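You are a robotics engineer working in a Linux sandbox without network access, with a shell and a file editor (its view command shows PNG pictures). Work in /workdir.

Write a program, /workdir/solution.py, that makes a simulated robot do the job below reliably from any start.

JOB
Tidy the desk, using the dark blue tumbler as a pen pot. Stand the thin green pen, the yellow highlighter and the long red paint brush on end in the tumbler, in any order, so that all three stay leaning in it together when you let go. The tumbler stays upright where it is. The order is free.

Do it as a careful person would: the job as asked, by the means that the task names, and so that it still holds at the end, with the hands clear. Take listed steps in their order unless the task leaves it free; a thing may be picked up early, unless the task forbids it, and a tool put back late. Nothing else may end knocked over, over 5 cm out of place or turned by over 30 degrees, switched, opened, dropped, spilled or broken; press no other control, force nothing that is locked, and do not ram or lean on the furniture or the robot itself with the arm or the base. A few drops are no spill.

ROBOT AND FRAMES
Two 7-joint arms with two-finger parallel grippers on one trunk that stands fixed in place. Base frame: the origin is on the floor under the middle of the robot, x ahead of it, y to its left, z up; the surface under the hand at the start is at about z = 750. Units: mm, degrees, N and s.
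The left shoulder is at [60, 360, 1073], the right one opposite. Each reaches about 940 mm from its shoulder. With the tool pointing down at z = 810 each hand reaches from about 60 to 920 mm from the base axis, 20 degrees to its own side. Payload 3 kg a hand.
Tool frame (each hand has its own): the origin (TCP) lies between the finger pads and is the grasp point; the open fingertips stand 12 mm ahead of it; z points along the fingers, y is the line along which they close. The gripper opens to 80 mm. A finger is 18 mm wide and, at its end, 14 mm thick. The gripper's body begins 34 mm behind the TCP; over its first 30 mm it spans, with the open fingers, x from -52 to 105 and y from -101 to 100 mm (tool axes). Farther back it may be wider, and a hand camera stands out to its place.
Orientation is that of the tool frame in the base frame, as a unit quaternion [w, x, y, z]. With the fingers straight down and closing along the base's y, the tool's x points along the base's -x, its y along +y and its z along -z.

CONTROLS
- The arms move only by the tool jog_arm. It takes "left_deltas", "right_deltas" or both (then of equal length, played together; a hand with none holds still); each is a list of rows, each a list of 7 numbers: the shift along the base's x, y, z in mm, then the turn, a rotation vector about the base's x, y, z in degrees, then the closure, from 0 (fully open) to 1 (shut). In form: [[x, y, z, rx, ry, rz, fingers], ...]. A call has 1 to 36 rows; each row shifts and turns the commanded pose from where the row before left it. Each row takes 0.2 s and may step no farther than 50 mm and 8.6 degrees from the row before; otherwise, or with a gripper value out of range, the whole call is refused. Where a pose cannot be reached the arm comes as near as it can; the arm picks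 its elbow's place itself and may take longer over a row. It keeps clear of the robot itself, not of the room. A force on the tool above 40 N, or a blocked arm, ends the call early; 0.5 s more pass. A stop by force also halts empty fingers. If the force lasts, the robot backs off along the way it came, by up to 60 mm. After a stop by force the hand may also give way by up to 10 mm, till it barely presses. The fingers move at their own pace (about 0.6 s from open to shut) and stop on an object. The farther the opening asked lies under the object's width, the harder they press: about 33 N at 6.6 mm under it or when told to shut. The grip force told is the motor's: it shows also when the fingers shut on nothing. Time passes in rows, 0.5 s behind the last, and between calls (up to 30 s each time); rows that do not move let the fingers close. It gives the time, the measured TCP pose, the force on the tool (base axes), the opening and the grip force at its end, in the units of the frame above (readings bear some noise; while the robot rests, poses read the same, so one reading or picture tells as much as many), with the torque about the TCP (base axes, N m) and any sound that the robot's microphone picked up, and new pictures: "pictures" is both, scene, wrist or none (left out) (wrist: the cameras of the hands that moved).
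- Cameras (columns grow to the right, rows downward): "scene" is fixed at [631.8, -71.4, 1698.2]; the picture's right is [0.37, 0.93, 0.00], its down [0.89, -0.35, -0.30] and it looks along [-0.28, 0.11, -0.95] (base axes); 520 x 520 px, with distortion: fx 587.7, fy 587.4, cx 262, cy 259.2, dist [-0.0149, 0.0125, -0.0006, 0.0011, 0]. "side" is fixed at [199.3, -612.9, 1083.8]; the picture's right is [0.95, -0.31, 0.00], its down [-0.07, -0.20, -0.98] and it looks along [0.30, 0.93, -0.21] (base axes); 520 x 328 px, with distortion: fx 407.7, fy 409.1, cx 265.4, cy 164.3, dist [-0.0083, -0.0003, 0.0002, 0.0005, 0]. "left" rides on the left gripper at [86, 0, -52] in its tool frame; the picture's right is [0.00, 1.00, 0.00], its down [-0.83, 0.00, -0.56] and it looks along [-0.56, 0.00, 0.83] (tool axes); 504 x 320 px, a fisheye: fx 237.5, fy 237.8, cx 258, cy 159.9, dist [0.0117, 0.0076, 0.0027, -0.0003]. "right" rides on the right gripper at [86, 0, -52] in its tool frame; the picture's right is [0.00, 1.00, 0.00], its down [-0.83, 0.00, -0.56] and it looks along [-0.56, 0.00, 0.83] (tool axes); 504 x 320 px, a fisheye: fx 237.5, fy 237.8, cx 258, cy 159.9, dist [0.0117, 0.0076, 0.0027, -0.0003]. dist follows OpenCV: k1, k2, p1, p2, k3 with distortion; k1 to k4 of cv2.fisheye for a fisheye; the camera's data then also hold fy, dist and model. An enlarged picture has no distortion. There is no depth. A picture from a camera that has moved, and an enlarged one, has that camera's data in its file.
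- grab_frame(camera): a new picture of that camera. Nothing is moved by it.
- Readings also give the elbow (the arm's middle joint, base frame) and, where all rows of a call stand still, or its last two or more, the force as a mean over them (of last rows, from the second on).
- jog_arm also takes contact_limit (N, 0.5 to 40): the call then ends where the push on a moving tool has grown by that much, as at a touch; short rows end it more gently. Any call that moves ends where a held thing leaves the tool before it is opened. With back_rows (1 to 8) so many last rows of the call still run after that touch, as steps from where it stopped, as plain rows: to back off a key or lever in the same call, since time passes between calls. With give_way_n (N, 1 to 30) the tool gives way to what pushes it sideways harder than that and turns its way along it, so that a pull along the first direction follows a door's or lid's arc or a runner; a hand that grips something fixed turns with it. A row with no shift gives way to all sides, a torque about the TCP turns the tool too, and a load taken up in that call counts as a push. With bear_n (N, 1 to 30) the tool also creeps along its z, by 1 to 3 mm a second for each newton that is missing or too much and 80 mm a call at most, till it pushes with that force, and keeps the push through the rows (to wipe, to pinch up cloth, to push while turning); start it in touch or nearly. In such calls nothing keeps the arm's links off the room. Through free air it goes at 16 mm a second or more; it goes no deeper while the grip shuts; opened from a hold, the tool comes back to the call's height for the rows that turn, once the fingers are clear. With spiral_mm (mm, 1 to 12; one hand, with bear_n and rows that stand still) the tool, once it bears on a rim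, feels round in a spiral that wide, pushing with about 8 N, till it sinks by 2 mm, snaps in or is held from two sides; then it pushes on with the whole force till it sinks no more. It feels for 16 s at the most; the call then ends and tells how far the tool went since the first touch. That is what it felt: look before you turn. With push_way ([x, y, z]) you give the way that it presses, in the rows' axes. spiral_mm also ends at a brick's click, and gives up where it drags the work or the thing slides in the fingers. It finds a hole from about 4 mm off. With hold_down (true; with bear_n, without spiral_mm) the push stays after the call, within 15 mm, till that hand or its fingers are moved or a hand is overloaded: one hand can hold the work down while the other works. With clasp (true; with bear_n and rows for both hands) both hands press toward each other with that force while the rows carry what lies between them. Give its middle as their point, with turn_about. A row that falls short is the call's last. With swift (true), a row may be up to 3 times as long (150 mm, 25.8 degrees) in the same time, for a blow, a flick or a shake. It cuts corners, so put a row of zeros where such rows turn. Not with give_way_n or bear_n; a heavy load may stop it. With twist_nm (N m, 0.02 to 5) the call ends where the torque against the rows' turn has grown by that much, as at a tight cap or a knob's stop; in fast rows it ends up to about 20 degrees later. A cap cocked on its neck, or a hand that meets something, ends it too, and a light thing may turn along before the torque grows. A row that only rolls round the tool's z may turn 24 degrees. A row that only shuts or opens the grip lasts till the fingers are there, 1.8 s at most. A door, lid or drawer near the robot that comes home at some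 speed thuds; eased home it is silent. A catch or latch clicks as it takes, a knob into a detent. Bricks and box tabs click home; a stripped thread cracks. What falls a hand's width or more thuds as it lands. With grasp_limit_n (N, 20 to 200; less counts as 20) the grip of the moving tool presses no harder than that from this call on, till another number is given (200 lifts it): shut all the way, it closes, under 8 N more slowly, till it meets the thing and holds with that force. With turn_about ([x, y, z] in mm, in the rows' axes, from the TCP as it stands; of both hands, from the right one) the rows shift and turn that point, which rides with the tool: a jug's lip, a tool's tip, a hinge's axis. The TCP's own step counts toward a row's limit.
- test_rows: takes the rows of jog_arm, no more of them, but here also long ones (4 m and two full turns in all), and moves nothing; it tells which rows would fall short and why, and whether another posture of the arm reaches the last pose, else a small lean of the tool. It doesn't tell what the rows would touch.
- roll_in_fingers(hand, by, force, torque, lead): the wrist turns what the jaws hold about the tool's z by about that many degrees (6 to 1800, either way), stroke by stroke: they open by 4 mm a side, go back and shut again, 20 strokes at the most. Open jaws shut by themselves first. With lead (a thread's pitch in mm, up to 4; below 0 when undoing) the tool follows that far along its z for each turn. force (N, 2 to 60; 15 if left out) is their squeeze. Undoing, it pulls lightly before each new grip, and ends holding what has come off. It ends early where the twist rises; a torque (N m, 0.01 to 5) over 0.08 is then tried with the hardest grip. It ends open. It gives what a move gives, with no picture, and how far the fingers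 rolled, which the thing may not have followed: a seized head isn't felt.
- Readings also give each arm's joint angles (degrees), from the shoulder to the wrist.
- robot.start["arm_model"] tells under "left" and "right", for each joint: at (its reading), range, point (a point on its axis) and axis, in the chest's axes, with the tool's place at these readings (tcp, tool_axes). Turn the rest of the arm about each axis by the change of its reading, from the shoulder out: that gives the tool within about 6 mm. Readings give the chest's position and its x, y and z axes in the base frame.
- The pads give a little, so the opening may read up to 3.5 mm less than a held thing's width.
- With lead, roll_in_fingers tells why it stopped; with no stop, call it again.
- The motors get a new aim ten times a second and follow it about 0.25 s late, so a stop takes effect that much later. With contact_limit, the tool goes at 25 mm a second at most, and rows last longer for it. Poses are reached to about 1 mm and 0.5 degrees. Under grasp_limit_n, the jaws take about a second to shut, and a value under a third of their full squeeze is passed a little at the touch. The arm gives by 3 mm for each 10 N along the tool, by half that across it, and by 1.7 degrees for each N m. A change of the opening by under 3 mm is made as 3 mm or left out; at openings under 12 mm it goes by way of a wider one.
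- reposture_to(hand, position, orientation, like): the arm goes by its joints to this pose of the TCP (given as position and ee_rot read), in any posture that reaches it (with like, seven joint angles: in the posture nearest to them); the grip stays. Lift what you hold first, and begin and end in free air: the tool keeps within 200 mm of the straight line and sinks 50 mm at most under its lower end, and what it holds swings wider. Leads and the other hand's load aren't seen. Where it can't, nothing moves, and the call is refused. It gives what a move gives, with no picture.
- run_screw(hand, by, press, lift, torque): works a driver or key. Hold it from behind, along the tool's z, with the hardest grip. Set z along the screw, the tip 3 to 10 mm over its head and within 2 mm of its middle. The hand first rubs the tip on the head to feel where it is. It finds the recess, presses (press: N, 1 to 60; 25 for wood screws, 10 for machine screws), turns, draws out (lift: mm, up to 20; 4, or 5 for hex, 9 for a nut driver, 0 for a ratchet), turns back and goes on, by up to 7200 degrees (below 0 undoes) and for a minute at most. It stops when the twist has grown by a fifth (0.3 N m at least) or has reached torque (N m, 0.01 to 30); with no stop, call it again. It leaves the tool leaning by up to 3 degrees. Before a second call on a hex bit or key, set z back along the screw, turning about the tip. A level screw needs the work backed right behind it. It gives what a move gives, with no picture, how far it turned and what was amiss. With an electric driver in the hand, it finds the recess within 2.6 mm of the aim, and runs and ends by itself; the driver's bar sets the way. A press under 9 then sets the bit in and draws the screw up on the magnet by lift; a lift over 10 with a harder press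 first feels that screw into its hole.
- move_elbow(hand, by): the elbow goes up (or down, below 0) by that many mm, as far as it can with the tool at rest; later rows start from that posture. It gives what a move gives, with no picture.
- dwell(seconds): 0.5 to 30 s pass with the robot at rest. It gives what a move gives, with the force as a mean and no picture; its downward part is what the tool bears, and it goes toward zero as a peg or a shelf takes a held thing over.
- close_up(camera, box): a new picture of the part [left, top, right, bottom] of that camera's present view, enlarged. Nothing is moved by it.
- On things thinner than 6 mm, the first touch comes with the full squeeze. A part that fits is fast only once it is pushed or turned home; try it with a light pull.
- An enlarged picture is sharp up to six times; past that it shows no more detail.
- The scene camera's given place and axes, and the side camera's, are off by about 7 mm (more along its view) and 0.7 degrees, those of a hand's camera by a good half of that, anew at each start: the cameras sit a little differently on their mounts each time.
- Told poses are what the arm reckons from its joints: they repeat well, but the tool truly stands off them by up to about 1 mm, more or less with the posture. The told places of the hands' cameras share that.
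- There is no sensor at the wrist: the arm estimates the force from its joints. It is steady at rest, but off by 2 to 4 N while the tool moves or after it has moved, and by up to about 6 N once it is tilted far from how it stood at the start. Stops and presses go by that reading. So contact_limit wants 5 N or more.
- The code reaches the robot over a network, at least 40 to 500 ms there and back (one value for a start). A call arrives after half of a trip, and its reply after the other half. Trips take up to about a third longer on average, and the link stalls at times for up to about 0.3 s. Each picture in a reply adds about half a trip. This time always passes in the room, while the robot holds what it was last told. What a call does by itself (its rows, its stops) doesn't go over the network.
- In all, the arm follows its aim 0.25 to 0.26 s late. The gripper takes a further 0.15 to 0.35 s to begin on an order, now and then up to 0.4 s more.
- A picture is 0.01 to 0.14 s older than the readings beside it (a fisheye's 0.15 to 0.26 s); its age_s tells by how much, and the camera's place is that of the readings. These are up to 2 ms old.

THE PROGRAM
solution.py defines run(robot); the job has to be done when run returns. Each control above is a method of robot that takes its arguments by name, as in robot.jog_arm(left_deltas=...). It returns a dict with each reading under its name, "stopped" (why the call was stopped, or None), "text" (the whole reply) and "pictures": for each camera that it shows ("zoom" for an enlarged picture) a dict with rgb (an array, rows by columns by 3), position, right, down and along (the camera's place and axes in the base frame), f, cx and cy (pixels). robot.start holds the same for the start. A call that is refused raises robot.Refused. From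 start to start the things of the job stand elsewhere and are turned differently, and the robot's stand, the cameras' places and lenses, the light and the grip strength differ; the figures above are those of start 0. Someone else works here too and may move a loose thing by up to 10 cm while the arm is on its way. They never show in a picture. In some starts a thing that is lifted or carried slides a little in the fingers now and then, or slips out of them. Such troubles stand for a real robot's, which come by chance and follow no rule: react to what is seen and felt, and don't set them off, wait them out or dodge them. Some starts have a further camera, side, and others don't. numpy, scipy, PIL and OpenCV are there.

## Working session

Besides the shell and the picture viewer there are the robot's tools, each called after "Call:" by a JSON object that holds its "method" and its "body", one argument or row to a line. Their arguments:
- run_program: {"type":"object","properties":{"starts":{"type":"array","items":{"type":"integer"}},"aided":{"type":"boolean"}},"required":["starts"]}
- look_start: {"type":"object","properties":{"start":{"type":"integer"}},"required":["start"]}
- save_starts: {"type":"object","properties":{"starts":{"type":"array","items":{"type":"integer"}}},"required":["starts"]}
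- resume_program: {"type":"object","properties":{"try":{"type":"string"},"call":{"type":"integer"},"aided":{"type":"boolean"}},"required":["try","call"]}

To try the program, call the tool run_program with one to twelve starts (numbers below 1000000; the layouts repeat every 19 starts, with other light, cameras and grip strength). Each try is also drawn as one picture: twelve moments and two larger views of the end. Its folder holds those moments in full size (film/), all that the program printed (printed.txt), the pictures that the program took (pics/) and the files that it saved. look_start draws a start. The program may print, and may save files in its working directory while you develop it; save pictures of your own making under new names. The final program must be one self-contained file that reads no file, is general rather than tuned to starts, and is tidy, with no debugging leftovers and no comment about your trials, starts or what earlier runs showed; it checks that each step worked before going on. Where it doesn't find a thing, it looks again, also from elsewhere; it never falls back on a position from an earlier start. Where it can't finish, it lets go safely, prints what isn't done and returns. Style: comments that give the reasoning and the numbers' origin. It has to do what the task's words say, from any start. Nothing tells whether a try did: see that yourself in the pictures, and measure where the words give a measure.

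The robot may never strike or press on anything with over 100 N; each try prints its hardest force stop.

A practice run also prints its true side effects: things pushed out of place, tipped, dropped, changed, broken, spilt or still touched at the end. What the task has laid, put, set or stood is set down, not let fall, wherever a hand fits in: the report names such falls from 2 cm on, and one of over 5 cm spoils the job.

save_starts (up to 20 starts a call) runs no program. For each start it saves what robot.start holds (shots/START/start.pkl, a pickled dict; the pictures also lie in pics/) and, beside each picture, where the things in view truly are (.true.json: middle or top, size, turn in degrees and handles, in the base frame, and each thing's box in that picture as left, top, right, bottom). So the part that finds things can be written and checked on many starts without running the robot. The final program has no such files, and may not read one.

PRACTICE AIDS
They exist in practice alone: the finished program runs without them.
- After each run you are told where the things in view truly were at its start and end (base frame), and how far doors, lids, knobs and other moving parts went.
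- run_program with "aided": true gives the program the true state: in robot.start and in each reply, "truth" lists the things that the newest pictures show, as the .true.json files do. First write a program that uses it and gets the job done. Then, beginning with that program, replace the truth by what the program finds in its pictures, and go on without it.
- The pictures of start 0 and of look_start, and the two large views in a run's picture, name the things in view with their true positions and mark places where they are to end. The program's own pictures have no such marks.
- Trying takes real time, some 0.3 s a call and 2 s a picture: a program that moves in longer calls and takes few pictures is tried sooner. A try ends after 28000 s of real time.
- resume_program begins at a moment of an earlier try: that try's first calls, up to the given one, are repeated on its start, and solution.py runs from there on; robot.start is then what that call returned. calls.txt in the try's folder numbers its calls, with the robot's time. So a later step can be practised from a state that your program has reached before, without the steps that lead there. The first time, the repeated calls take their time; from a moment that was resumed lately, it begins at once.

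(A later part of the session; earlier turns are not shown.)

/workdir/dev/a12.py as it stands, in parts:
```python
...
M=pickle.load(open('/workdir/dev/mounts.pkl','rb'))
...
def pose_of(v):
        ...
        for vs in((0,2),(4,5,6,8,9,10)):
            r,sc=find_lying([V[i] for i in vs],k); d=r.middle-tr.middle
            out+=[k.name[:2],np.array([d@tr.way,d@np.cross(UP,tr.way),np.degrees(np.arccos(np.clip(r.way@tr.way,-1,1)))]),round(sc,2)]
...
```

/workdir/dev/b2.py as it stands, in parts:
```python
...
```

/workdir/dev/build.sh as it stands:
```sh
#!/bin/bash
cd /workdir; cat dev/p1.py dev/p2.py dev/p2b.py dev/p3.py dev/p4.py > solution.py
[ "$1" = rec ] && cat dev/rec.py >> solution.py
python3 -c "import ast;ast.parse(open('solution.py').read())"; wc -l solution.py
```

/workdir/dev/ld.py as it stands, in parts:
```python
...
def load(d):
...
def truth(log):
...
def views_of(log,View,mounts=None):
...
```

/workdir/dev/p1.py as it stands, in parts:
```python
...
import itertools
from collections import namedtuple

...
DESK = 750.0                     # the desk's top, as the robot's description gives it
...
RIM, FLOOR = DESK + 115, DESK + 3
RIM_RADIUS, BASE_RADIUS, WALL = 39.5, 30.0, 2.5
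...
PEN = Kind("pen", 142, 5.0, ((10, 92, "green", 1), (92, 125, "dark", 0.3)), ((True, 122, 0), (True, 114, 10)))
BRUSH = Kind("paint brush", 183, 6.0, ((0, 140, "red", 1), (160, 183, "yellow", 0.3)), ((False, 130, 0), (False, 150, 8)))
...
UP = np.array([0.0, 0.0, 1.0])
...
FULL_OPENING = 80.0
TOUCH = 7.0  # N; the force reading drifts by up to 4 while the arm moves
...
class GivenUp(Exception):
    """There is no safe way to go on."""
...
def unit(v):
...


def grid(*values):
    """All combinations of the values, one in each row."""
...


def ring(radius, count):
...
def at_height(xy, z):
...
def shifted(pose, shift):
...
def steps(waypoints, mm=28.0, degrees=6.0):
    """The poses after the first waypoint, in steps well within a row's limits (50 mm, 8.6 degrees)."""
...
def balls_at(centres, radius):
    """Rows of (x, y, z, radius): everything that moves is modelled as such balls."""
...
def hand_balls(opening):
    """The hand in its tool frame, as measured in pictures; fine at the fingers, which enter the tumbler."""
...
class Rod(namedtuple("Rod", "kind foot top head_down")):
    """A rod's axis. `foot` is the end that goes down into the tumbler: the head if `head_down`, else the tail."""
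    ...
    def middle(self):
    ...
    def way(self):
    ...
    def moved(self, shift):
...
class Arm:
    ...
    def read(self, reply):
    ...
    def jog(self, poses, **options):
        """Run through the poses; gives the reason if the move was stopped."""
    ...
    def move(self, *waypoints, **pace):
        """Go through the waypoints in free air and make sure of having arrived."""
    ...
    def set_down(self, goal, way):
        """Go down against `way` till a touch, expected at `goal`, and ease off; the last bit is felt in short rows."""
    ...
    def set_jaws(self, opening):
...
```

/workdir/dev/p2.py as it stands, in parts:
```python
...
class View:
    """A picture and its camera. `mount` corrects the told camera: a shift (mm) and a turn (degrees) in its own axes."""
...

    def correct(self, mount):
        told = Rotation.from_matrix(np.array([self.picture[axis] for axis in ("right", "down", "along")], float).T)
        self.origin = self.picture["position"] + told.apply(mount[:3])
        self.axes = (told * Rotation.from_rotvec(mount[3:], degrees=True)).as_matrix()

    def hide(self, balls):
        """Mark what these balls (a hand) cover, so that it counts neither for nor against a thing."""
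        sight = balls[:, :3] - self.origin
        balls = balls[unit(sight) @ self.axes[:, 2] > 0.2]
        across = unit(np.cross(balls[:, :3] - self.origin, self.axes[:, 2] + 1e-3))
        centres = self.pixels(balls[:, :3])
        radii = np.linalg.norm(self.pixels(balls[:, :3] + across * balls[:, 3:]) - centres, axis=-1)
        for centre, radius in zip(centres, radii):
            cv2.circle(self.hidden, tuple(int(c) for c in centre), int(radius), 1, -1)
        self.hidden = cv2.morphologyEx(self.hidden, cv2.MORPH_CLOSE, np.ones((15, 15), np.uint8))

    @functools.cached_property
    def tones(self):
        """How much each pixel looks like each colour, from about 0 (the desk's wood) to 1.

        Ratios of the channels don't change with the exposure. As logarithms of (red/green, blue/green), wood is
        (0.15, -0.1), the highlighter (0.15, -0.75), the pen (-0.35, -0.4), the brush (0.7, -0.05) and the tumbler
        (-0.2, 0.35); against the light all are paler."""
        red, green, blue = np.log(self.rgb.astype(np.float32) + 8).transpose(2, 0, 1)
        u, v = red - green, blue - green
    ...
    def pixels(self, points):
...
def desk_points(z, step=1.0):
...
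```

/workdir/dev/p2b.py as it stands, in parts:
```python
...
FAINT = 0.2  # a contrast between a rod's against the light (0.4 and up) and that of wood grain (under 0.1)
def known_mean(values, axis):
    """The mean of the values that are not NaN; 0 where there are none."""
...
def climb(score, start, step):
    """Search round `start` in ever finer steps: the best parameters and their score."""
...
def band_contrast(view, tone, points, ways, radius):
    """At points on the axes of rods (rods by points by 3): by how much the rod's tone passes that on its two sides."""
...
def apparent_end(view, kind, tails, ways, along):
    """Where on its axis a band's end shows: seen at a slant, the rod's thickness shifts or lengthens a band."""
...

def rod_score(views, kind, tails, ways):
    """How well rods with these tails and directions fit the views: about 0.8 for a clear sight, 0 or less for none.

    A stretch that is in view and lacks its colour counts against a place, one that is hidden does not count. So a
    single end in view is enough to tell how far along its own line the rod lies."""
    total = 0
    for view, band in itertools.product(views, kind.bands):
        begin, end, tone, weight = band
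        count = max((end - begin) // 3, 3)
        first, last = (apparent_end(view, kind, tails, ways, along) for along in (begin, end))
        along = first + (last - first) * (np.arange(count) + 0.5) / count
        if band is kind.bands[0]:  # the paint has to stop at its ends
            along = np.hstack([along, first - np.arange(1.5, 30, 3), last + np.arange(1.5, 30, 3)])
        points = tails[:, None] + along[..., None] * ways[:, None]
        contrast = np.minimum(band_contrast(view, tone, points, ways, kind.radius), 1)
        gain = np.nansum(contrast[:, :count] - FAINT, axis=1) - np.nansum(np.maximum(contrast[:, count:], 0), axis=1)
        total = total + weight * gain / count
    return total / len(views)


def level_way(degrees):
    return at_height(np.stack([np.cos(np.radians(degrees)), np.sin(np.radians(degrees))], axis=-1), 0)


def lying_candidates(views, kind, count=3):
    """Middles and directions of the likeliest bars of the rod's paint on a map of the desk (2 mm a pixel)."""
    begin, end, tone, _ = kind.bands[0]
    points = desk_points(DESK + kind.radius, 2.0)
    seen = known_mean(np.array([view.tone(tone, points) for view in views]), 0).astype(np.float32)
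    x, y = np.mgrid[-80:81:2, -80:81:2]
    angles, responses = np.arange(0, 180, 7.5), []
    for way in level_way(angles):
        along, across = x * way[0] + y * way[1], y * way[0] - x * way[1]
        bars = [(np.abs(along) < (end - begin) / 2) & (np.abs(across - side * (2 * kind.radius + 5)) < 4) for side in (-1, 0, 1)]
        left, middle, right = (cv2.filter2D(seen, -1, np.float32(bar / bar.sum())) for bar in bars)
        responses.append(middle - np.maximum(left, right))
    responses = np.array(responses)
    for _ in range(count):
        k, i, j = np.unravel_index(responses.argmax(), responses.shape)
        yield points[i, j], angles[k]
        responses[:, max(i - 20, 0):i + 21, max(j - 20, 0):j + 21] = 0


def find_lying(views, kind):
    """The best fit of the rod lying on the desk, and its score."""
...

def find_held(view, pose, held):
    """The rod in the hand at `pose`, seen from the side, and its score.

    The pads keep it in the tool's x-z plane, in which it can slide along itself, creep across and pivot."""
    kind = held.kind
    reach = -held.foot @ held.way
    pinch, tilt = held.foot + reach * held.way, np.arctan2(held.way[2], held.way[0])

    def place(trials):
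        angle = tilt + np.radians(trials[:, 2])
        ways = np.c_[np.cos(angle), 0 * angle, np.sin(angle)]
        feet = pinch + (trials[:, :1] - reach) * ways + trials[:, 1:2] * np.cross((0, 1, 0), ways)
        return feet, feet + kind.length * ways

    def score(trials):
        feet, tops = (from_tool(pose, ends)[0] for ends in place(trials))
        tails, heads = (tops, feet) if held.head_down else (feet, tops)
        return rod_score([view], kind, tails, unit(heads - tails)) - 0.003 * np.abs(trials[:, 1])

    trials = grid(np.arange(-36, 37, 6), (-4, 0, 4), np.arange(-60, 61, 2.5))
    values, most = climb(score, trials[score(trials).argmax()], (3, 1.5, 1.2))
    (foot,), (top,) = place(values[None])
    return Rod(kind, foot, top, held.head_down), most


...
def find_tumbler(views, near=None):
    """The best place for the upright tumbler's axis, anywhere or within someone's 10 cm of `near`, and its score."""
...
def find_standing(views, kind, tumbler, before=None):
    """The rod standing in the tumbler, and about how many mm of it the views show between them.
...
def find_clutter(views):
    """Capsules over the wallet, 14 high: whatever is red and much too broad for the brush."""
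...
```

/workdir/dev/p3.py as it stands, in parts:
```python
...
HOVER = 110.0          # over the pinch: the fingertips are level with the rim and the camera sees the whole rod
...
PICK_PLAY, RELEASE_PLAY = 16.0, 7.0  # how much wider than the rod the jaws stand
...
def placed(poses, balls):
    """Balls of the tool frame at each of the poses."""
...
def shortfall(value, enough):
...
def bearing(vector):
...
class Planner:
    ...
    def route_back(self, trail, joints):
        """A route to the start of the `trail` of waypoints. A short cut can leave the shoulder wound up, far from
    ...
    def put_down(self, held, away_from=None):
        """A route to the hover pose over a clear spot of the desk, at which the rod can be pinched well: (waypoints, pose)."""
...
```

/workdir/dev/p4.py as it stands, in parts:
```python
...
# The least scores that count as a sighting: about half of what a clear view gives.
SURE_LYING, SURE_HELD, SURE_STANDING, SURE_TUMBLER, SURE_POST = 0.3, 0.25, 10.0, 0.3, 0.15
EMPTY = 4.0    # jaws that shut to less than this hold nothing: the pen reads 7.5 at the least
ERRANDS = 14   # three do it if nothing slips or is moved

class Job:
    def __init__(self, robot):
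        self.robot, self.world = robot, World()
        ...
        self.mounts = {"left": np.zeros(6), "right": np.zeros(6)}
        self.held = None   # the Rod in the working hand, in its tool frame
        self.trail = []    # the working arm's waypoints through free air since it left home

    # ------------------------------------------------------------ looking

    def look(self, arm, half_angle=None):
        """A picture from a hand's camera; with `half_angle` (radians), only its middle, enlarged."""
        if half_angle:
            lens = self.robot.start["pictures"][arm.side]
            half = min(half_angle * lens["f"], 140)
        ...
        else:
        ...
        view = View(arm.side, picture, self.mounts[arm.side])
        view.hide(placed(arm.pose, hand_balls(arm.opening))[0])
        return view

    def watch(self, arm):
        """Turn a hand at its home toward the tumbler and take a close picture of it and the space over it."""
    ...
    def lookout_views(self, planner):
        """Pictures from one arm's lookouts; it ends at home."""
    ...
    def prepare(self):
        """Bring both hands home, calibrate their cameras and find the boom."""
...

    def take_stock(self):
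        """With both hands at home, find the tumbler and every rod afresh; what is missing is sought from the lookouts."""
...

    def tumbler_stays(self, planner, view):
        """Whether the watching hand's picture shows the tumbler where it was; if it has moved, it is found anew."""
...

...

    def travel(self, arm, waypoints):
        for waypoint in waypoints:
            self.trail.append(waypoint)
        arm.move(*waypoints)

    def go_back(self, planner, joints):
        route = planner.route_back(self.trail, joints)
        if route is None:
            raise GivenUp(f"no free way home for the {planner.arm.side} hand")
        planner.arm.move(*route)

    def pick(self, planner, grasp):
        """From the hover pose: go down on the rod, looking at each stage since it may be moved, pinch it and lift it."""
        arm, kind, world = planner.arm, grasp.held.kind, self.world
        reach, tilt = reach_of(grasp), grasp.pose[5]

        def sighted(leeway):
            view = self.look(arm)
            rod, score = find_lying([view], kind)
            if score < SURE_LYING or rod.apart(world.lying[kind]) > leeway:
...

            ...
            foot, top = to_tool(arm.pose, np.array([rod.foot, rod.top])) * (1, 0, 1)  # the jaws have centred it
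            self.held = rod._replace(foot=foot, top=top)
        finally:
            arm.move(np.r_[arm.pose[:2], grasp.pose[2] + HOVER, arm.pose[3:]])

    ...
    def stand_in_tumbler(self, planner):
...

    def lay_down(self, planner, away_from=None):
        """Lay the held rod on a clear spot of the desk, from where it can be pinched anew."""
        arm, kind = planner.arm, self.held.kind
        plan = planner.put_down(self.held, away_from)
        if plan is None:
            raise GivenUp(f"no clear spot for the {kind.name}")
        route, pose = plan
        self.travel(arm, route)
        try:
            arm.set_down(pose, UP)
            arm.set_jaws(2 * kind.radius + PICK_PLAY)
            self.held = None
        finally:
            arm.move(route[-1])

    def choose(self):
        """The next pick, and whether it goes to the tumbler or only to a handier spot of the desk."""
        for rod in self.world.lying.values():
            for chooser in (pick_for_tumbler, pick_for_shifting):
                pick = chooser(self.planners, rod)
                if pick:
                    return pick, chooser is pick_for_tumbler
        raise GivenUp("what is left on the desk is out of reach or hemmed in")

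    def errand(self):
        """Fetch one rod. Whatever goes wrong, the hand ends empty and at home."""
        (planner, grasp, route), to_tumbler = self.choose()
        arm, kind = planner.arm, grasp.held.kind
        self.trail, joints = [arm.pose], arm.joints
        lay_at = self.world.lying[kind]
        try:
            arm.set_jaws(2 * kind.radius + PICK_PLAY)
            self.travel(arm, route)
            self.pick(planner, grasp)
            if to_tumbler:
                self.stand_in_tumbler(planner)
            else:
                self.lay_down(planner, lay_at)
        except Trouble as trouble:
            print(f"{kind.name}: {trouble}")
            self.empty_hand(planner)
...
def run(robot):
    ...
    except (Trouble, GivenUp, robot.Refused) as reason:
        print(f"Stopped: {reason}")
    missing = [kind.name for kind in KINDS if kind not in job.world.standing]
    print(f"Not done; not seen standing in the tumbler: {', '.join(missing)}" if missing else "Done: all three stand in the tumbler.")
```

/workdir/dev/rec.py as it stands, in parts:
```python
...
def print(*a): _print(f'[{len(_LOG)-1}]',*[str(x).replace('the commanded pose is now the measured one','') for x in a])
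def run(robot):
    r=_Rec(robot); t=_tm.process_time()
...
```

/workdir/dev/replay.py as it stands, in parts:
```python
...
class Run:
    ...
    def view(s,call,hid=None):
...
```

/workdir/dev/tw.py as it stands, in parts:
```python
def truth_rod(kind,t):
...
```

```bash
cd /workdir; python3 - <<'E'
s=open('dev/p4.py').read()
def rep(a,b,cnt=1):
    global s
    assert s.count(a)>=1,a
    s=s.replace(a,b,cnt)
def between(a,b,new):
    global s
    i=s.index(a); j=s.index(b,i) if b else len(s)
    s=s[:i]+new+s[j:]
rep('''SURE_LYING, SURE_HELD, SURE_STANDING, SURE_TUMBLER, SURE_POST = 0.3, 0.25, 10.0, 0.3, 0.15''','''SURE_LYING, SURE_HELD, SURE_STANDING, SURE_TUMBLER, SURE_POST = 0.2, 0.2, 10.0, 0.3, 0.15''')
rep('''        self.held = None   # the Rod in the working hand, in its tool frame
        self.trail = []    # the working arm's waypoints through free air since it left home
''','''        self.held = None        # the Rod in the working hand, in its tool frame
        self.trail = []         # the working arm's waypoints through free air since it left home
        self.put_back = None    # the pose at which the held rod was pinched, and the trail's length then
        self.tries = Counter()  # errands for each kind of rod
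''')
rep('''        if half_angle:
            lens''','''        rest = self.robot.dwell(seconds=0.5)  # a picture is up to 0.26 s old, so the arms first have to stand still
        for each in self.arms:
            each.read(rest)
        if half_angle:
            lens''')
rep('''        view.hide(placed(arm.pose, hand_balls(arm.opening))[0])
''','''        for each in self.arms:
            view.hide(placed(each.pose, hand_balls(each.opening))[0])
''')
between('    def take_stock','    def tumbler_stays','''    def sweeps(self, first):
        """Sets of pictures for a search: the `first`, then, as far as they are asked for, each arm's lookouts."""
        yield first
        for planner in self.planners:
            yield self.lookout_views(planner) or first

    def take_stock(self):
        """With both hands at home, find the tumbler and every rod afresh."""
        world = self.world
        home_views = [self.look(arm) for arm in self.arms]
        for views in self.sweeps(home_views):
            centre, score = find_tumbler(views)
            if score > SURE_TUMBLER:
                break
        else:
            world.standing = {}
            raise GivenUp("the tumbler was not found standing upright")
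        expected = {kind: rod.moved(at_height(centre - world.tumbler, 0)) for kind, rod in world.standing.items()}
        world.tumbler, world.clutter = centre, find_clutter(home_views)
        close = [self.watch(arm) for arm in self.arms]
        world.tumbler, _ = find_tumbler(close, centre)

        lying, standing = {}, {}
        for sweep, views in enumerate(self.sweeps(home_views)):
            close += views if sweep else []
            for kind in (k for k in KINDS if k not in lying and k not in standing):
                on_desk, score = find_lying(views, kind)
                # A rod that was not stood in the tumbler can have fallen into it; that is the last place to look.
                if score < 2 * SURE_LYING and (kind in expected or (sweep == 2 and score < SURE_LYING)):
                    in_tumbler, shown = find_standing(close, kind, world.tumbler, expected.get(kind))
                    if shown > SURE_STANDING:
                        standing[kind] = in_tumbler
                if kind not in standing and score > SURE_LYING:
                    lying[kind] = on_desk
            if len(lying) + len(standing) == len(KINDS):
                break
        world.lying, world.standing = lying, standing

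''')
between('    def travel','    def pick(','''    def travel(self, arm, waypoints):
        self.trail += waypoints
        arm.move(*waypoints)

    def go_back(self, planner, joints):
        """Return to where the trail began, with about the `joints` that the arm had there."""
        for _ in range(3):
            route = planner.route_back(self.trail, joints)
            try:
                if route:
                    return planner.arm.move(*route)
                planner.arm.move(shifted(planner.arm.pose, 40 * UP))
            except Trouble as trouble:
                print(f"On the way home: {trouble}")
        raise GivenUp(f"no free way home for the {planner.arm.side} hand")

''')
rep('''            self.held = rod._replace(foot=foot, top=top)
        finally''','''            self.held = rod._replace(foot=foot, top=top)
            self.put_back = arm.pose.copy(), len(self.trail)
        finally''')
between('    def lay_down','def run(','''    def lay_down(self, planner, away_from=None):
        """Lay the held rod on a clear spot of the desk, from where it can be pinched anew, or else back where it was."""
        arm, kind = planner.arm, self.held.kind
        pinched_at, trail_then = self.put_back
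        way_back = self.trail[trail_then:][::-1] + [shifted(pinched_at, HOVER * UP)]
        route, pose = planner.put_down(self.held, away_from) or (way_back, pinched_at)
        self.travel(arm, route)
        arm.set_down(pose, UP)
        arm.set_jaws(2 * kind.radius + PICK_PLAY)
        self.held = None
        arm.move(route[-1])

    def empty_hand(self, planner):
        """After a trouble: rise clear of the desk and lay down what is still held."""
        arm = planner.arm
        for _ in range(3):
            try:
                arm.move(shifted(arm.pose, shortfall(arm.pose[2], DESK + HOVER) * UP))
                if self.held and arm.opening > EMPTY:
                    self.lay_down(planner)
                self.held = None
                return
            except Trouble as trouble:
                print(f"On emptying the hand: {trouble}")
        raise GivenUp(f"the {arm.side} hand could not be emptied")

    def let_go(self):
        """The last resort: lower what is still held till it touches, open the fingers and lift them away."""
        for arm in self.arms:
            if arm.closure == 1 and arm.opening > EMPTY:
                start = arm.pose.copy()
                arm.jog(steps([start, np.r_[start[:2], DESK, start[3:]]], mm=3), contact_limit=TOUCH)
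                arm.set_jaws(arm.opening + PICK_PLAY)
                arm.jog(steps([arm.pose, start]))

    def choose(self):
        """The next pick, and whether it goes to the tumbler or only to a handier spot of the desk.

        A rod that has resisted four errands has to wait: another one may be lying under it or in its way."""
        for kind in sorted(self.world.lying, key=lambda kind: (self.tries[kind] // 4, KINDS.index(kind))):
            for chooser in (pick_for_tumbler, pick_for_shifting):
                pick = chooser(self.planners, self.world.lying[kind])
                if pick:
                    return pick, chooser is pick_for_tumbler
        raise GivenUp("what is left on the desk is out of reach or hemmed in")

    def errand(self):
        """Fetch one rod. Whatever goes wrong, the hand ends empty and at home."""
        (planner, grasp, route), to_tumbler = self.choose()
        arm, kind = planner.arm, grasp.held.kind
        self.trail, joints = [arm.pose], arm.joints
        self.tries[kind] += 1
        lay_at = self.world.lying[kind]
        try:
            arm.set_jaws(2 * kind.radius + PICK_PLAY)
            self.travel(arm, route)
            self.pick(planner, grasp)
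            if to_tumbler:
                self.stand_in_tumbler(planner)
            else:
                self.lay_down(planner, lay_at)
        except Trouble as trouble:
            print(f"Fetching the {kind.name}: {trouble}")
            self.empty_hand(planner)
        self.go_back(planner, joints)
        arm.set_jaws(FULL_OPENING)

    def tidy(self):
        self.prepare()
        self.take_stock()
        while self.world.lying and self.tries.total() < ERRANDS:
            self.errand()
            self.take_stock()


''')
rep('''        print(f"Stopped: {reason}")
''','''        print(f"Stopped: {reason}")
        job.let_go()
''')
rep('ERRANDS = 14 ','ERRANDS = 20 ')
open('dev/p4.py','w').write(s)
s=open('dev/p1.py').read()
rep('from collections import namedtuple','from collections import Counter, namedtuple')
open('dev/p1.py','w').write(s)
E
python3 --version; cat >> dev/rec.py <<'E'
_pfs=pick_for_shifting
def pick_for_shifting(planners,rod):
    print('shifting',rod.kind.name,np.round(rod.middle[:2]),round(bearing(rod.way))); return _pfs(planners,rod)
E
dev/build.sh rec; python3 dev/a12.py 2>&1 | cut -c1-230 | grep -v post
```

```text
Python 3.13.15
1348 solution.py
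    hi [0.1 0.8 0. ] 0.51 hi [ 0.6 -1.4  0.2] 0.71 pe [0.9 2.2 0.5] 0.39 pe [0.2 1.5 0.2] 0.66 pa [ 0.7 -1.1  0.2] 0.55 pa [-0.5 -2.1  0.2] 0.7 5.0
    hi [-0.2  0.7  0.2] 0.37 hi [0.2 0.8 0.2] 0.67 pe [-0.4  2.9  0.5] 0.48 pe [-1.9  3.   1. ] 0.64 pa [-0.1 -0.   0.5] 0.56 pa [-0.1  0.1  0.2] 0.56 5.0
    hi [ 1.1 -0.3  0.7] 0.35 hi [ 1.1 -0.6  0.7] 0.65 pe [-0.9  1.6  1. ] 0.43 pe [-1.3  1.8  1.2] 0.65 pa [-1.2 -0.   0.3] 0.6 pa [-1.2 -0.5  0.5] 0.6 4.9
    hi [-1.  -0.7  1.3] 0.55 hi [-0.2  0.   0.8] 0.66 pe [-0.1 -0.3  2.3] 0.33 pe [ 1.8 -0.2  1.5] 0.3 pa [0.2 0.5 0. ] 0.52 pa [0.2 0.2 0. ] 0.62 4.7
    hi [ 1.  -1.   0.5] 0.34 hi [ 0.4 -1.7  0. ] 0.52 pe [-2.1  2.1  0.3] 0.43 pe [-1.4  2.   0.2] 0.79 pa [0.8 0.8 0. ] 0.57 pa [-0.5 -0.2  0.2] 0.73 4.7
    hi [0.8 1.2 0.5] 0.57 hi [2.3 0.3 0.3] 0.71 pe [0.8 0.5 2.3] 0.48 pe [ 0.3 -0.1  0.5] 0.53 pa [ 0.2 -0.4  0.2] 0.53 pa [-0.7 -1.4  0. ] 0.76 5.0
    hi [0.9 2.1 1. ] 0.48 hi [0.7 2.4 1. ] 0.58 pe [427.3  44.    4. ] 0.31 pe [ 1.  -1.5  1.5] 0.36 pa [-0.7  0.3  0. ] 0.21 pa [-1.4 -0.2  0.5] 0.57 6.9
    hi [-1.5 -0.7  0.7] 0.68 hi [-1.3 -0.3  0.7] 0.75 pe [-1.3  0.9  0.7] 0.53 pe [-1.7  0.6  0.7] 0.67 pa [-0.5 -0.1  0.2] 0.67 pa [-1.2 -1.   0. ] 0.69 6.7
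    hi [ 2.9 -0.8  0.7] 0.54 hi [ 1.9 -0.7  0.5] 0.53 pe [ 0.7 -0.2  2.5] 0.36 pe [0.7 0.4 2.2] 0.53 pa [-0.8  1.4  0.2] 0.57 pa [-0.5  0.5  0. ] 0.72 6.6
    hi [-0.7  0.1  0.2] 0.55 hi [-1.  -0.4  0. ] 0.64 pe [0.1 1.  0. ] 0.44 pe [-0.4  1.   1.2] 0.73 pa [-0.4  0.3  1. ] 0.54 pa [-0.2 -0.8  0.8] 0.58 6.7
    hi [ 0.4 -0.5  0.2] 0.56 hi [ 1.4 -1.2  0.5] 0.65 pe [-1.1  2.3  0. ] 0.44 pe [-1.5  1.9  0.7] 0.73 pa [-1.6  0.6  0.2] 0.6 pa [-1.1  0.   0.2] 0.77 6.6
    hi [ 0.7 -0.8  0.7] 0.4 hi [ 0.3 -1.2  0.3] 0.31 pe [0.8 1.7 0.2] 0.51 pe [0.3 1.8 0.3] 0.5 pa [-2.6  0.9  0.5] 0.54 pa [-1.5  0.1  0.5] 0.72 6.5
```

```bash
cd /workdir; cat > dev/b6.py <<'E'
exec(open('/workdir/dev/a12.py').read().split("if __name__")[0])
s=6
log=load(f'/workdir/runs/004_start{s}'); V=views_of(log,View,M[s]); T=truth(log)
for v in V: v.hide(placed(pose_of(v),hand_balls(80))[0])
vs=[V[0],V[2]]; r,sc=find_lying(vs,PEN); tr=truth_rod(PEN,T['pen']); tb=truth_rod(BRUSH,T['paint brush'])
print(r,sc,[rod_score([v],PEN,q.foot[None],q.way[None]) for v in vs for q in (r,tr)],[rod_score([v],BRUSH,tb.foot[None],tb.way[None]) for v in vs])
ims=[]
for v in vs:
    im=cv2.resize(v.rgb[...,::-1],None,fx=2,fy=2)
    for q,c in((r,(0,0,255)),(tr,(0,255,255)),(tb,(255,255,0))):
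        for p in v.pixels(np.array([q.foot,q.top])): cv2.circle(im,tuple(int(2*x) for x in p),6,c,1)
    ims.append(im)
cv2.imwrite('/workdir/m.png',np.hstack(ims))
E
python3 dev/b6.py
```

```text
Rod(kind=Kind(name='pen', length=142, radius=5.0, bands=((10, 92, 'green', 1), (92, 125, 'dark', 0.3)), holds=((True, 122, 0), (True, 114, 10))), foot=array([294. , 261.4, 755. ]), top=array([303.9, 403.1, 755. ]), head_down=False) 0.3112169121368867 [array([0.4]), array([-0.2]), array([0.2]), array([0.8])] [array([0.5]), array([-0.])]
```

View /workdir/m.png

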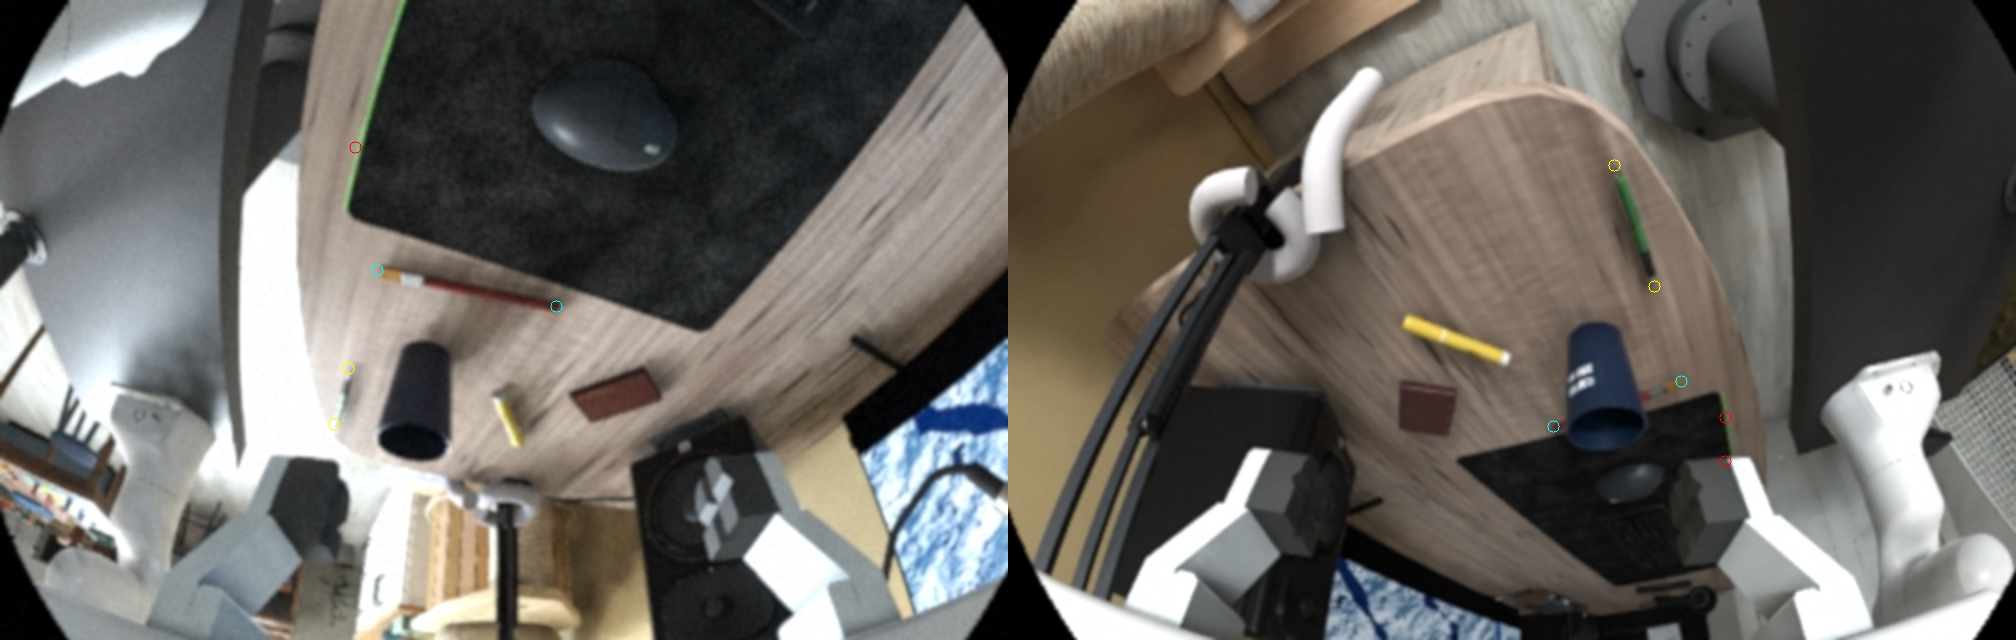

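```bash
cd /workdir; python3 - <<'E'
def rep(a,b,cnt=1):
    global s
    assert s.count(a)>=1,a
    s=s.replace(a,b,cnt)
def between(a,b,new):
    global s
    i=s.index(a); j=s.index(b,i) if b else len(s)
    s=s[:i]+new+s[j:]
s=open('dev/p2b.py').read()
between('def rod_score','def level_way','''def rod_score(views, kind, tails, ways):
    """How well rods with these tails and directions fit the views: each clear sight adds about 0.8.

    A stretch that is in view and lacks its colour counts against a place, one that is hidden does not count. So a
    single end in view is enough to tell how far along its own line the rod lies."""
    total = 0
    for view, band in itertools.product(views, kind.bands):
        begin, end, tone, weight = band
        first, last = (apparent_end(view, kind, tails, ways, along) for along in (begin, end))

        def contrast(along):
            points = tails[:, None] + along[..., None] * ways[:, None]
            return np.minimum(band_contrast(view, tone, points, ways, kind.radius), 1)

        count = max((end - begin) // 3, 3)
        total = total + weight * np.nansum(contrast(first + (last - first) * (np.arange(count) + 0.5) / count) - FAINT, axis=1) / count
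        if band is kind.bands[0]:
            # The paint has to stop at its ends. The mat's green hem is much like the pen, but it runs on.
            beyond = np.arange(1.5, 40, 3)
            for overrun in (np.fmax(contrast(along), 0) for along in (first - beyond, last + beyond)):
                total = total - overrun[:, :4].sum(axis=1) / count - np.median(overrun[:, 4:], axis=1)
    return total


''')
open('dev/p2b.py','w').write(s)
s=open('dev/p2.py').read()
rep('''    def hide(self, balls):
        """Mark what these balls (a hand) cover, so that it counts neither for nor against a thing."""
        sight = balls[:, :3] - self.origin
        balls = balls[unit(sight) @ self.axes[:, 2] > 0.2]
''','''    def hide(self, balls):
        """Mark what these balls (a hand, the tumbler) cover, so that it counts neither for nor against a thing."""
        balls = balls[unit(balls[:, :3] - self.origin) @ self.axes[:, 2] > 0.2]
''')
between('''        for centre, radius in zip(centres, radii):''','''    @functools''','''        covered = np.zeros_like(self.hidden)
        for centre, radius in zip(centres, radii):
            cv2.circle(covered, tuple(int(c) for c in centre), int(radius), 1, -1)
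        self.hidden = self.hidden | cv2.morphologyEx(covered, cv2.MORPH_CLOSE, np.ones((15, 15), np.uint8))

    def without_tumbler(self, centre):
        """A copy in which the tumbler and what stands in it are hidden, for seeking things that lie on the desk."""
        view = View(self.camera, self.picture, self.mount)
        view.hidden = self.hidden
        walls = [at_height(centre + ring(BASE_RADIUS - 6 + share * (RIM_RADIUS - BASE_RADIUS), 20), DESK + 6 + share * (RIM - DESK))
                 for share in np.linspace(0, 1, 12)]
        view.hide(balls_at(np.vstack([*walls, at_height(centre + grid(*[(-20, 0, 20)] * 2), RIM)]), 6))
        return view

''')
rep('''    def correct(self, mount):
''','''    def correct(self, mount):
        self.mount = mount
''')
open('dev/p2.py','w').write(s)
s=open('dev/p4.py').read()
rep('''            for kind in (k for k in KINDS if k not in lying and k not in standing):
''','''            views = [view.without_tumbler(world.tumbler) for view in views]
            for kind in (k for k in KINDS if k not in lying and k not in standing):
''')
rep('''            view = self.look(arm)
            rod, score = find_lying([view], kind)''','''            rod, score = find_lying([self.look(arm)], kind)''')
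rep('SURE_POST = 0.2, 0.2,','SURE_POST = 0.3, 0.2,')
open('dev/p4.py','w').write(s)
s=open('dev/a12.py').read()
rep("find_lying([V[i] for i in vs],k)","find_lying([V[i].without_tumbler(c) for i in vs],k)")
open('dev/a12.py','w').write(s)
E
python3 dev/a12.py 2>&1 | cut -c1-230 | grep -v post; python3 dev/b2.py runs/007_start1 | grep STANDS | awk '{print $1,$2,$(NF-4),$(NF-3),$(NF-2)}' | tr '\n' ';'
```

```text
    hi [0.1 0.8 0. ] 1.02 hi [ 0.6 -1.4  0.2] 4.27 pe [0.9 2.2 0.2] 0.79 pe [0.2 1.5 0.2] 3.95 pa [ 0.7 -1.1  0.2] 1.09 pa [-0.5 -2.1  0.2] 4.2 7.3
    hi [-0.2  0.7  0.2] 0.75 hi [0.2 0.8 0.2] 4.0 pe [-0.4  2.9  0.5] 0.95 pe [-1.9  3.   0.8] 3.83 pa [-0.1 -0.   0.5] 1.11 pa [-0.1  0.1  0.2] 3.34 7.3
    hi [ 1.  -0.2  0.7] 0.79 hi [ 1.1 -0.6  0.7] 3.98 pe [-1.6  1.7  0.7] 0.81 pe [-1.3  1.7  1.5] 3.76 pa [-1.2 -0.   0.3] 1.19 pa [-1.2 -0.5  0.5] 3.61 7.1
    hi [-1.  -0.7  1.3] 1.1 hi [-0.2  0.   1. ] 4.0 pe [-0.1 -0.5  1.5] 0.64 pe [ 1.8 -0.2  1.5] 1.79 pa [1.  0.5 0. ] 1.07 pa [0.2 0.2 0. ] 3.75 7.0
    hi [ 0.4 -1.2  0.5] 0.83 hi [ 0.2 -1.6  0. ] 3.12 pe [-2.1  2.1  0.3] 0.83 pe [-1.4  2.   0. ] 4.62 pa [0.8 0.8 0. ] 1.14 pa [-0.5 -0.2  0.2] 4.39 6.6
    hi [0.4 1.1 0.3] 1.03 hi [2.3 0.3 0.3] 4.28 pe [0.8 0.5 2.3] 0.96 pe [ 0.3 -0.1  0.5] 3.17 pa [ 0.2 -0.4  0.2] 1.07 pa [-0.7 -1.4  0. ] 4.53 7.2
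    hi [0.9 2.1 1. ] 0.97 hi [0.7 2.4 1. ] 3.46 pe [427.3  44.    4. ] 0.63 pe [ 1.  -1.5  1.5] 2.2 pa [-0.7  0.3  0. ] 0.57 pa [-1.5  0.   0.5] 3.48 7.5
    hi [-1.5 -0.7  0.7] 1.36 hi [-1.3 -0.3  0.7] 4.49 pe [-1.3  0.9  0.7] 1.05 pe [-1.7  0.4  0.2] 4.01 pa [-0.5 -0.1  0.2] 1.33 pa [-1.2 -1.   0. ] 4.17 7.2
    hi [ 2.9 -0.8  0.7] 1.08 hi [ 1.9 -0.7  0.5] 3.17 pe [ 0.7 -0.1  2.2] 0.71 pe [-0.1  0.1  2.5] 3.09 pa [-0.8  1.4  0.2] 1.14 pa [-0.5  0.5  0. ] 4.34 7.3
    hi [-0.7  0.1  0.2] 1.11 hi [-1.  -0.4  0. ] 3.84 pe [0.1 1.  0. ] 0.88 pe [-0.4  1.   1.2] 4.38 pa [-0.4  0.3  1. ] 1.09 pa [-0.2 -0.8  0.8] 3.48 7.6
    hi [ 0.4 -0.5  0.2] 1.13 hi [ 1.4 -1.2  0.5] 3.9 pe [-1.1  2.3  0. ] 0.88 pe [-1.5  1.8  0.5] 4.32 pa [-1.6  0.6  0.2] 1.2 pa [-1.1  0.   0.2] 4.64 7.1
    hi [ 0.7 -0.8  0.7] 0.79 hi [ 0.3 -1.2  0.3] 1.86 pe [0.8 1.6 0.5] 1.0 pe [0.3 1.8 0.3] 2.98 pa [-2.6  0.9  0.5] 1.09 pa [-1.5  0.1  0.5] 4.34 7.0
54 highl -0.09 [ 10.7;85 highl -0.27 [ 113.3;85 pen new 0.21 [-260.2;104 highl [ 103.3 -122.;104 pen new 0.18 [-260.3;129 highl [ 101.1 -119.;129 pen 0.18 [-261.9 174.;149 highl -0.19 [ 103.4;149 pen new 0.22 [-262.3;193 highl -0.18 [ 103.4;193 pen new 0.25 [-261.9;226 highl -0.05 [ 91.3;226 pen new 0.28 [-261.7;226 paint -0.31 [ 146.7;233 highl -0.27 [ 78.8;
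```

```bash
cd /workdir; python3 - <<'E'
def rep(a,b,cnt=1):
    global s
    assert s.count(a)>=1,a
    s=s.replace(a,b,cnt)
def between(a,b,new):
    global s
    i=s.index(a); j=s.index(b,i) if b else len(s)
    s=s[:i]+new+s[j:]
s=open('dev/p2b.py').read()
between('def rod_score','def level_way','''def rod_score(views, kind, tails, ways):
    """How well rods with these tails and directions fit the views: each clear sight adds about 0.8.

    A stretch that is in view and lacks its colour counts against a place, one that is hidden does not count. So a
    single end in view is enough to tell how far along its own line the rod lies."""
    total = 0
    for view, band in itertools.product(views, kind.bands):
        begin, end, tone, weight = band
        count = max((end - begin) // 3, 3)
        first, last = (apparent_end(view, kind, tails, ways, along) for along in (begin, end))
        along = first + (last - first) * (np.arange(count) + 0.5) / count
        if band is kind.bands[0]:  # the paint has to stop at its ends
            along = np.hstack([along, first - np.arange(1.5, 15, 3), last + np.arange(1.5, 15, 3)])
        contrast = np.minimum(band_contrast(view, tone, tails[:, None] + along[..., None] * ways[:, None], ways, kind.radius), 1)
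        gain = np.nansum(contrast[:, :count] - FAINT, axis=1) - np.fmax(contrast[:, count:], 0).sum(axis=1)
        total = total + weight * gain / count
    return total


def runs_on(views, kind, tail, way):
    """How strongly the paint goes on well past either of its ends: the mat's green hem is like the pen but for that."""
    begin, end, tone, _ = kind.bands[0]
    beyond = np.arange(12, 45, 3)
    points = tail + np.array([begin - beyond, end + beyond])[..., None] * way
    contrast = [np.fmax(band_contrast(view, tone, points, np.array([way, way]), kind.radius), 0) for view in views]
    return np.median(contrast, axis=-1).sum(axis=0).max()


''')
between('def lying_candidates','def find_held','''def lying_candidates(views, kind, count=4):
    """Middles and directions of the likeliest bars of the rod's paint on a map of the desk (2 mm a pixel)."""
    begin, end, tone, _ = kind.bands[0]
    half, beside = (end - begin) / 2, 2 * kind.radius + 5
    points = desk_points(DESK + kind.radius, 2.0)
    seen = known_mean(np.array([view.tone(tone, points) for view in views]), 0).astype(np.float32)
    x, y = np.mgrid[-110:111:2, -110:111:2]
    angles, responses = np.arange(0, 180, 7.5), []
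    for way in level_way(angles):
        along, across = x * way[0] + y * way[1], y * way[0] - x * way[1]
        patches = [(np.abs(along - ahead) < length) & (np.abs(across - aside) < 4) for ahead, aside, length in (
            (0, 0, half), (0, -beside, half), (0, beside, half), (-half - 25, 0, 12), (half + 25, 0, 12))]
        bar, *around = (cv2.filter2D(seen, -1, np.float32(patch / patch.sum())) for patch in patches)
        responses.append(bar - np.max(around, axis=0))
    responses = np.array(responses)
    for _ in range(count):
        k, i, j = np.unravel_index(responses.argmax(), responses.shape)
        yield points[i, j], angles[k]
        responses[:, max(i - 20, 0):i + 21, max(j - 20, 0):j + 21] = 0


def find_lying(views, kind):
    """The best fit of the rod lying on the desk, and its score."""
    paint_middle = sum(kind.bands[0][:2]) / 2
    fits = []
    for (centre, angle), flip in itertools.product(lying_candidates(views, kind), (0, 180)):
        def place(trials):
            ways = level_way(angle + flip + trials[:, 2])
            return centre + (trials[:, :1] - paint_middle) * ways + trials[:, 1:2] * np.cross(UP, ways), ways

        values, score = climb(lambda trials: rod_score(views, kind, *place(trials)), np.zeros(3), (8, 2, 2))
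        (tail,), (way,) = place(values[None])
        fits.append((Rod(kind, tail, tail + kind.length * way, False), score - runs_on(views, kind, tail, way)))
    return max(fits, key=lambda fit: fit[1])


''')
open('dev/p2b.py','w').write(s)
E
python3 dev/a12.py 2>&1 | cut -c1-230 | grep -v post; python3 dev/b2.py runs/007_start1 | grep STANDS | sed 's/old.*new//; s/\[.*//' | tr '\n' ';'
```

```text
    hi [0.3 1.1 0. ] 1.02 hi [ 0.3 -1.4  0.2] 4.27 pe [0.9 2.2 0.2] 0.78 pe [0.3 1.5 0.5] 3.94 pa [ 0.5 -0.8  0.2] 1.09 pa [-0.5 -2.1  0.2] 4.2 8.8
    hi [-0.7  0.7  0. ] 0.75 hi [-0.3  0.8  0. ] 3.99 pe [-1.2  2.9  0.5] 0.95 pe [-2.2  3.   1. ] 3.84 pa [-0.6 -0.   0.5] 1.11 pa [0.4 0.2 0.5] 3.35 8.9
    hi [ 1.2 -0.2  0.7] 0.79 hi [ 1.8 -0.6  1. ] 3.97 pe [-0.4  1.6  0.8] 0.81 pe [-1.3  1.8  1.2] 3.74 pa [-0.7  0.1  0. ] 1.19 pa [-0.7 -0.5  0.5] 3.61 8.8
    hi [-1.7 -0.7  1. ] 1.1 hi [-0.7  0.   0.8] 4.01 pe [-0.1 -0.3  2. ] 0.64 pe [ 1.  -0.2  1.5] 1.8 pa [1.5 0.5 0. ] 1.06 pa [-0.5  0.2  0. ] 3.75 8.7
    hi [ 0.6 -1.2  0.5] 0.83 hi [-0.  -1.6  0. ] 3.12 pe [-1.9  2.   0. ] 0.83 pe [-1.9  2.   0.2] 4.62 pa [0.5 0.8 0. ] 1.14 pa [-0.5 -0.2  0.2] 4.39 8.8
    hi [2.4 1.1 0.3] 1.03 hi [2.3 0.3 0.3] 4.28 pe [1.  0.5 2.3] 0.96 pe [ 0.  -0.1  0.5] 3.17 pa [ 0.4 -0.4  0.2] 1.07 pa [-0.5 -1.4  0. ] 4.53 8.5
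    hi [0.9 2.1 1. ] 0.97 hi [0.2 2.4 1. ] 3.47 pe [ 0. -1.  1.] 0.65 pe [ 1.  -1.4  1.2] 2.21 pa [-0.7  0.3  0. ] 0.57 pa [-1.7  0.   0.5] 3.47 8.8
    hi [-1.5 -0.7  0.7] 1.36 hi [-1.5 -0.   1. ] 4.49 pe [-1.3  0.9  0.7] 1.05 pe [-2.2  0.6  0.7] 4.0 pa [-0.5 -0.1  0.2] 1.33 pa [-1.5 -1.   0. ] 4.16 8.8
    hi [ 2.1 -0.8  0.7] 1.06 hi [ 1.4 -0.7  0.7] 3.17 pe [ 0.9 -0.2  2.5] 0.71 pe [-0.1  0.4  2.2] 3.08 pa [-0.5  1.4  0.2] 1.14 pa [-0.5  0.5  0. ] 4.34 8.9
    hi [ 0.  -0.1  0. ] 1.11 hi [-1.3 -0.4  0. ] 3.84 pe [-0.   1.   0.2] 0.88 pe [-0.4  1.   1.2] 4.38 pa [-0.7  0.1  1. ] 1.09 pa [-0.7 -0.8  0.8] 3.47 8.8
    hi [ 0.6 -0.5  0.2] 1.13 hi [ 1.4 -1.2  0.5] 3.9 pe [-1.4  2.4  0.2] 0.88 pe [-1.3  1.9  0.7] 4.31 pa [-1.6  0.6  0.2] 1.2 pa [-1.6 -0.2  0.2] 4.64 9.0
    hi [ 0.8 -0.9  0.2] 0.79 hi [-0.2 -1.2  0.3] 1.86 pe [1.  1.7 0. ] 1.0 pe [0.1 1.9 0. ] 2.99 pa [-2.6  0.9  0.5] 1.09 pa [-1.5  0.3  0.5] 4.34 9.3
54 highl 2  -0.15 ;85 highl 2  -0.19 ;85 pen 2  0.21 ;104 highl 2  -0.18 ;104 pen 2  0.15 ;129 highl 2  -0.04 ;129 pen 2  0.12 ;149 highl 2  -0.15 ;149 pen 2  0.15 ;193 highl 2  -0.17 ;193 pen 2  0.11 ;226 highl 2  -0.05 ;226 pen 2  0.18 ;226 paint 2  -0.28 ;233 highl 3  -0.20 ;
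```

```bash
cd /workdir; dev/build.sh rec
```

```text
1367 solution.py
```

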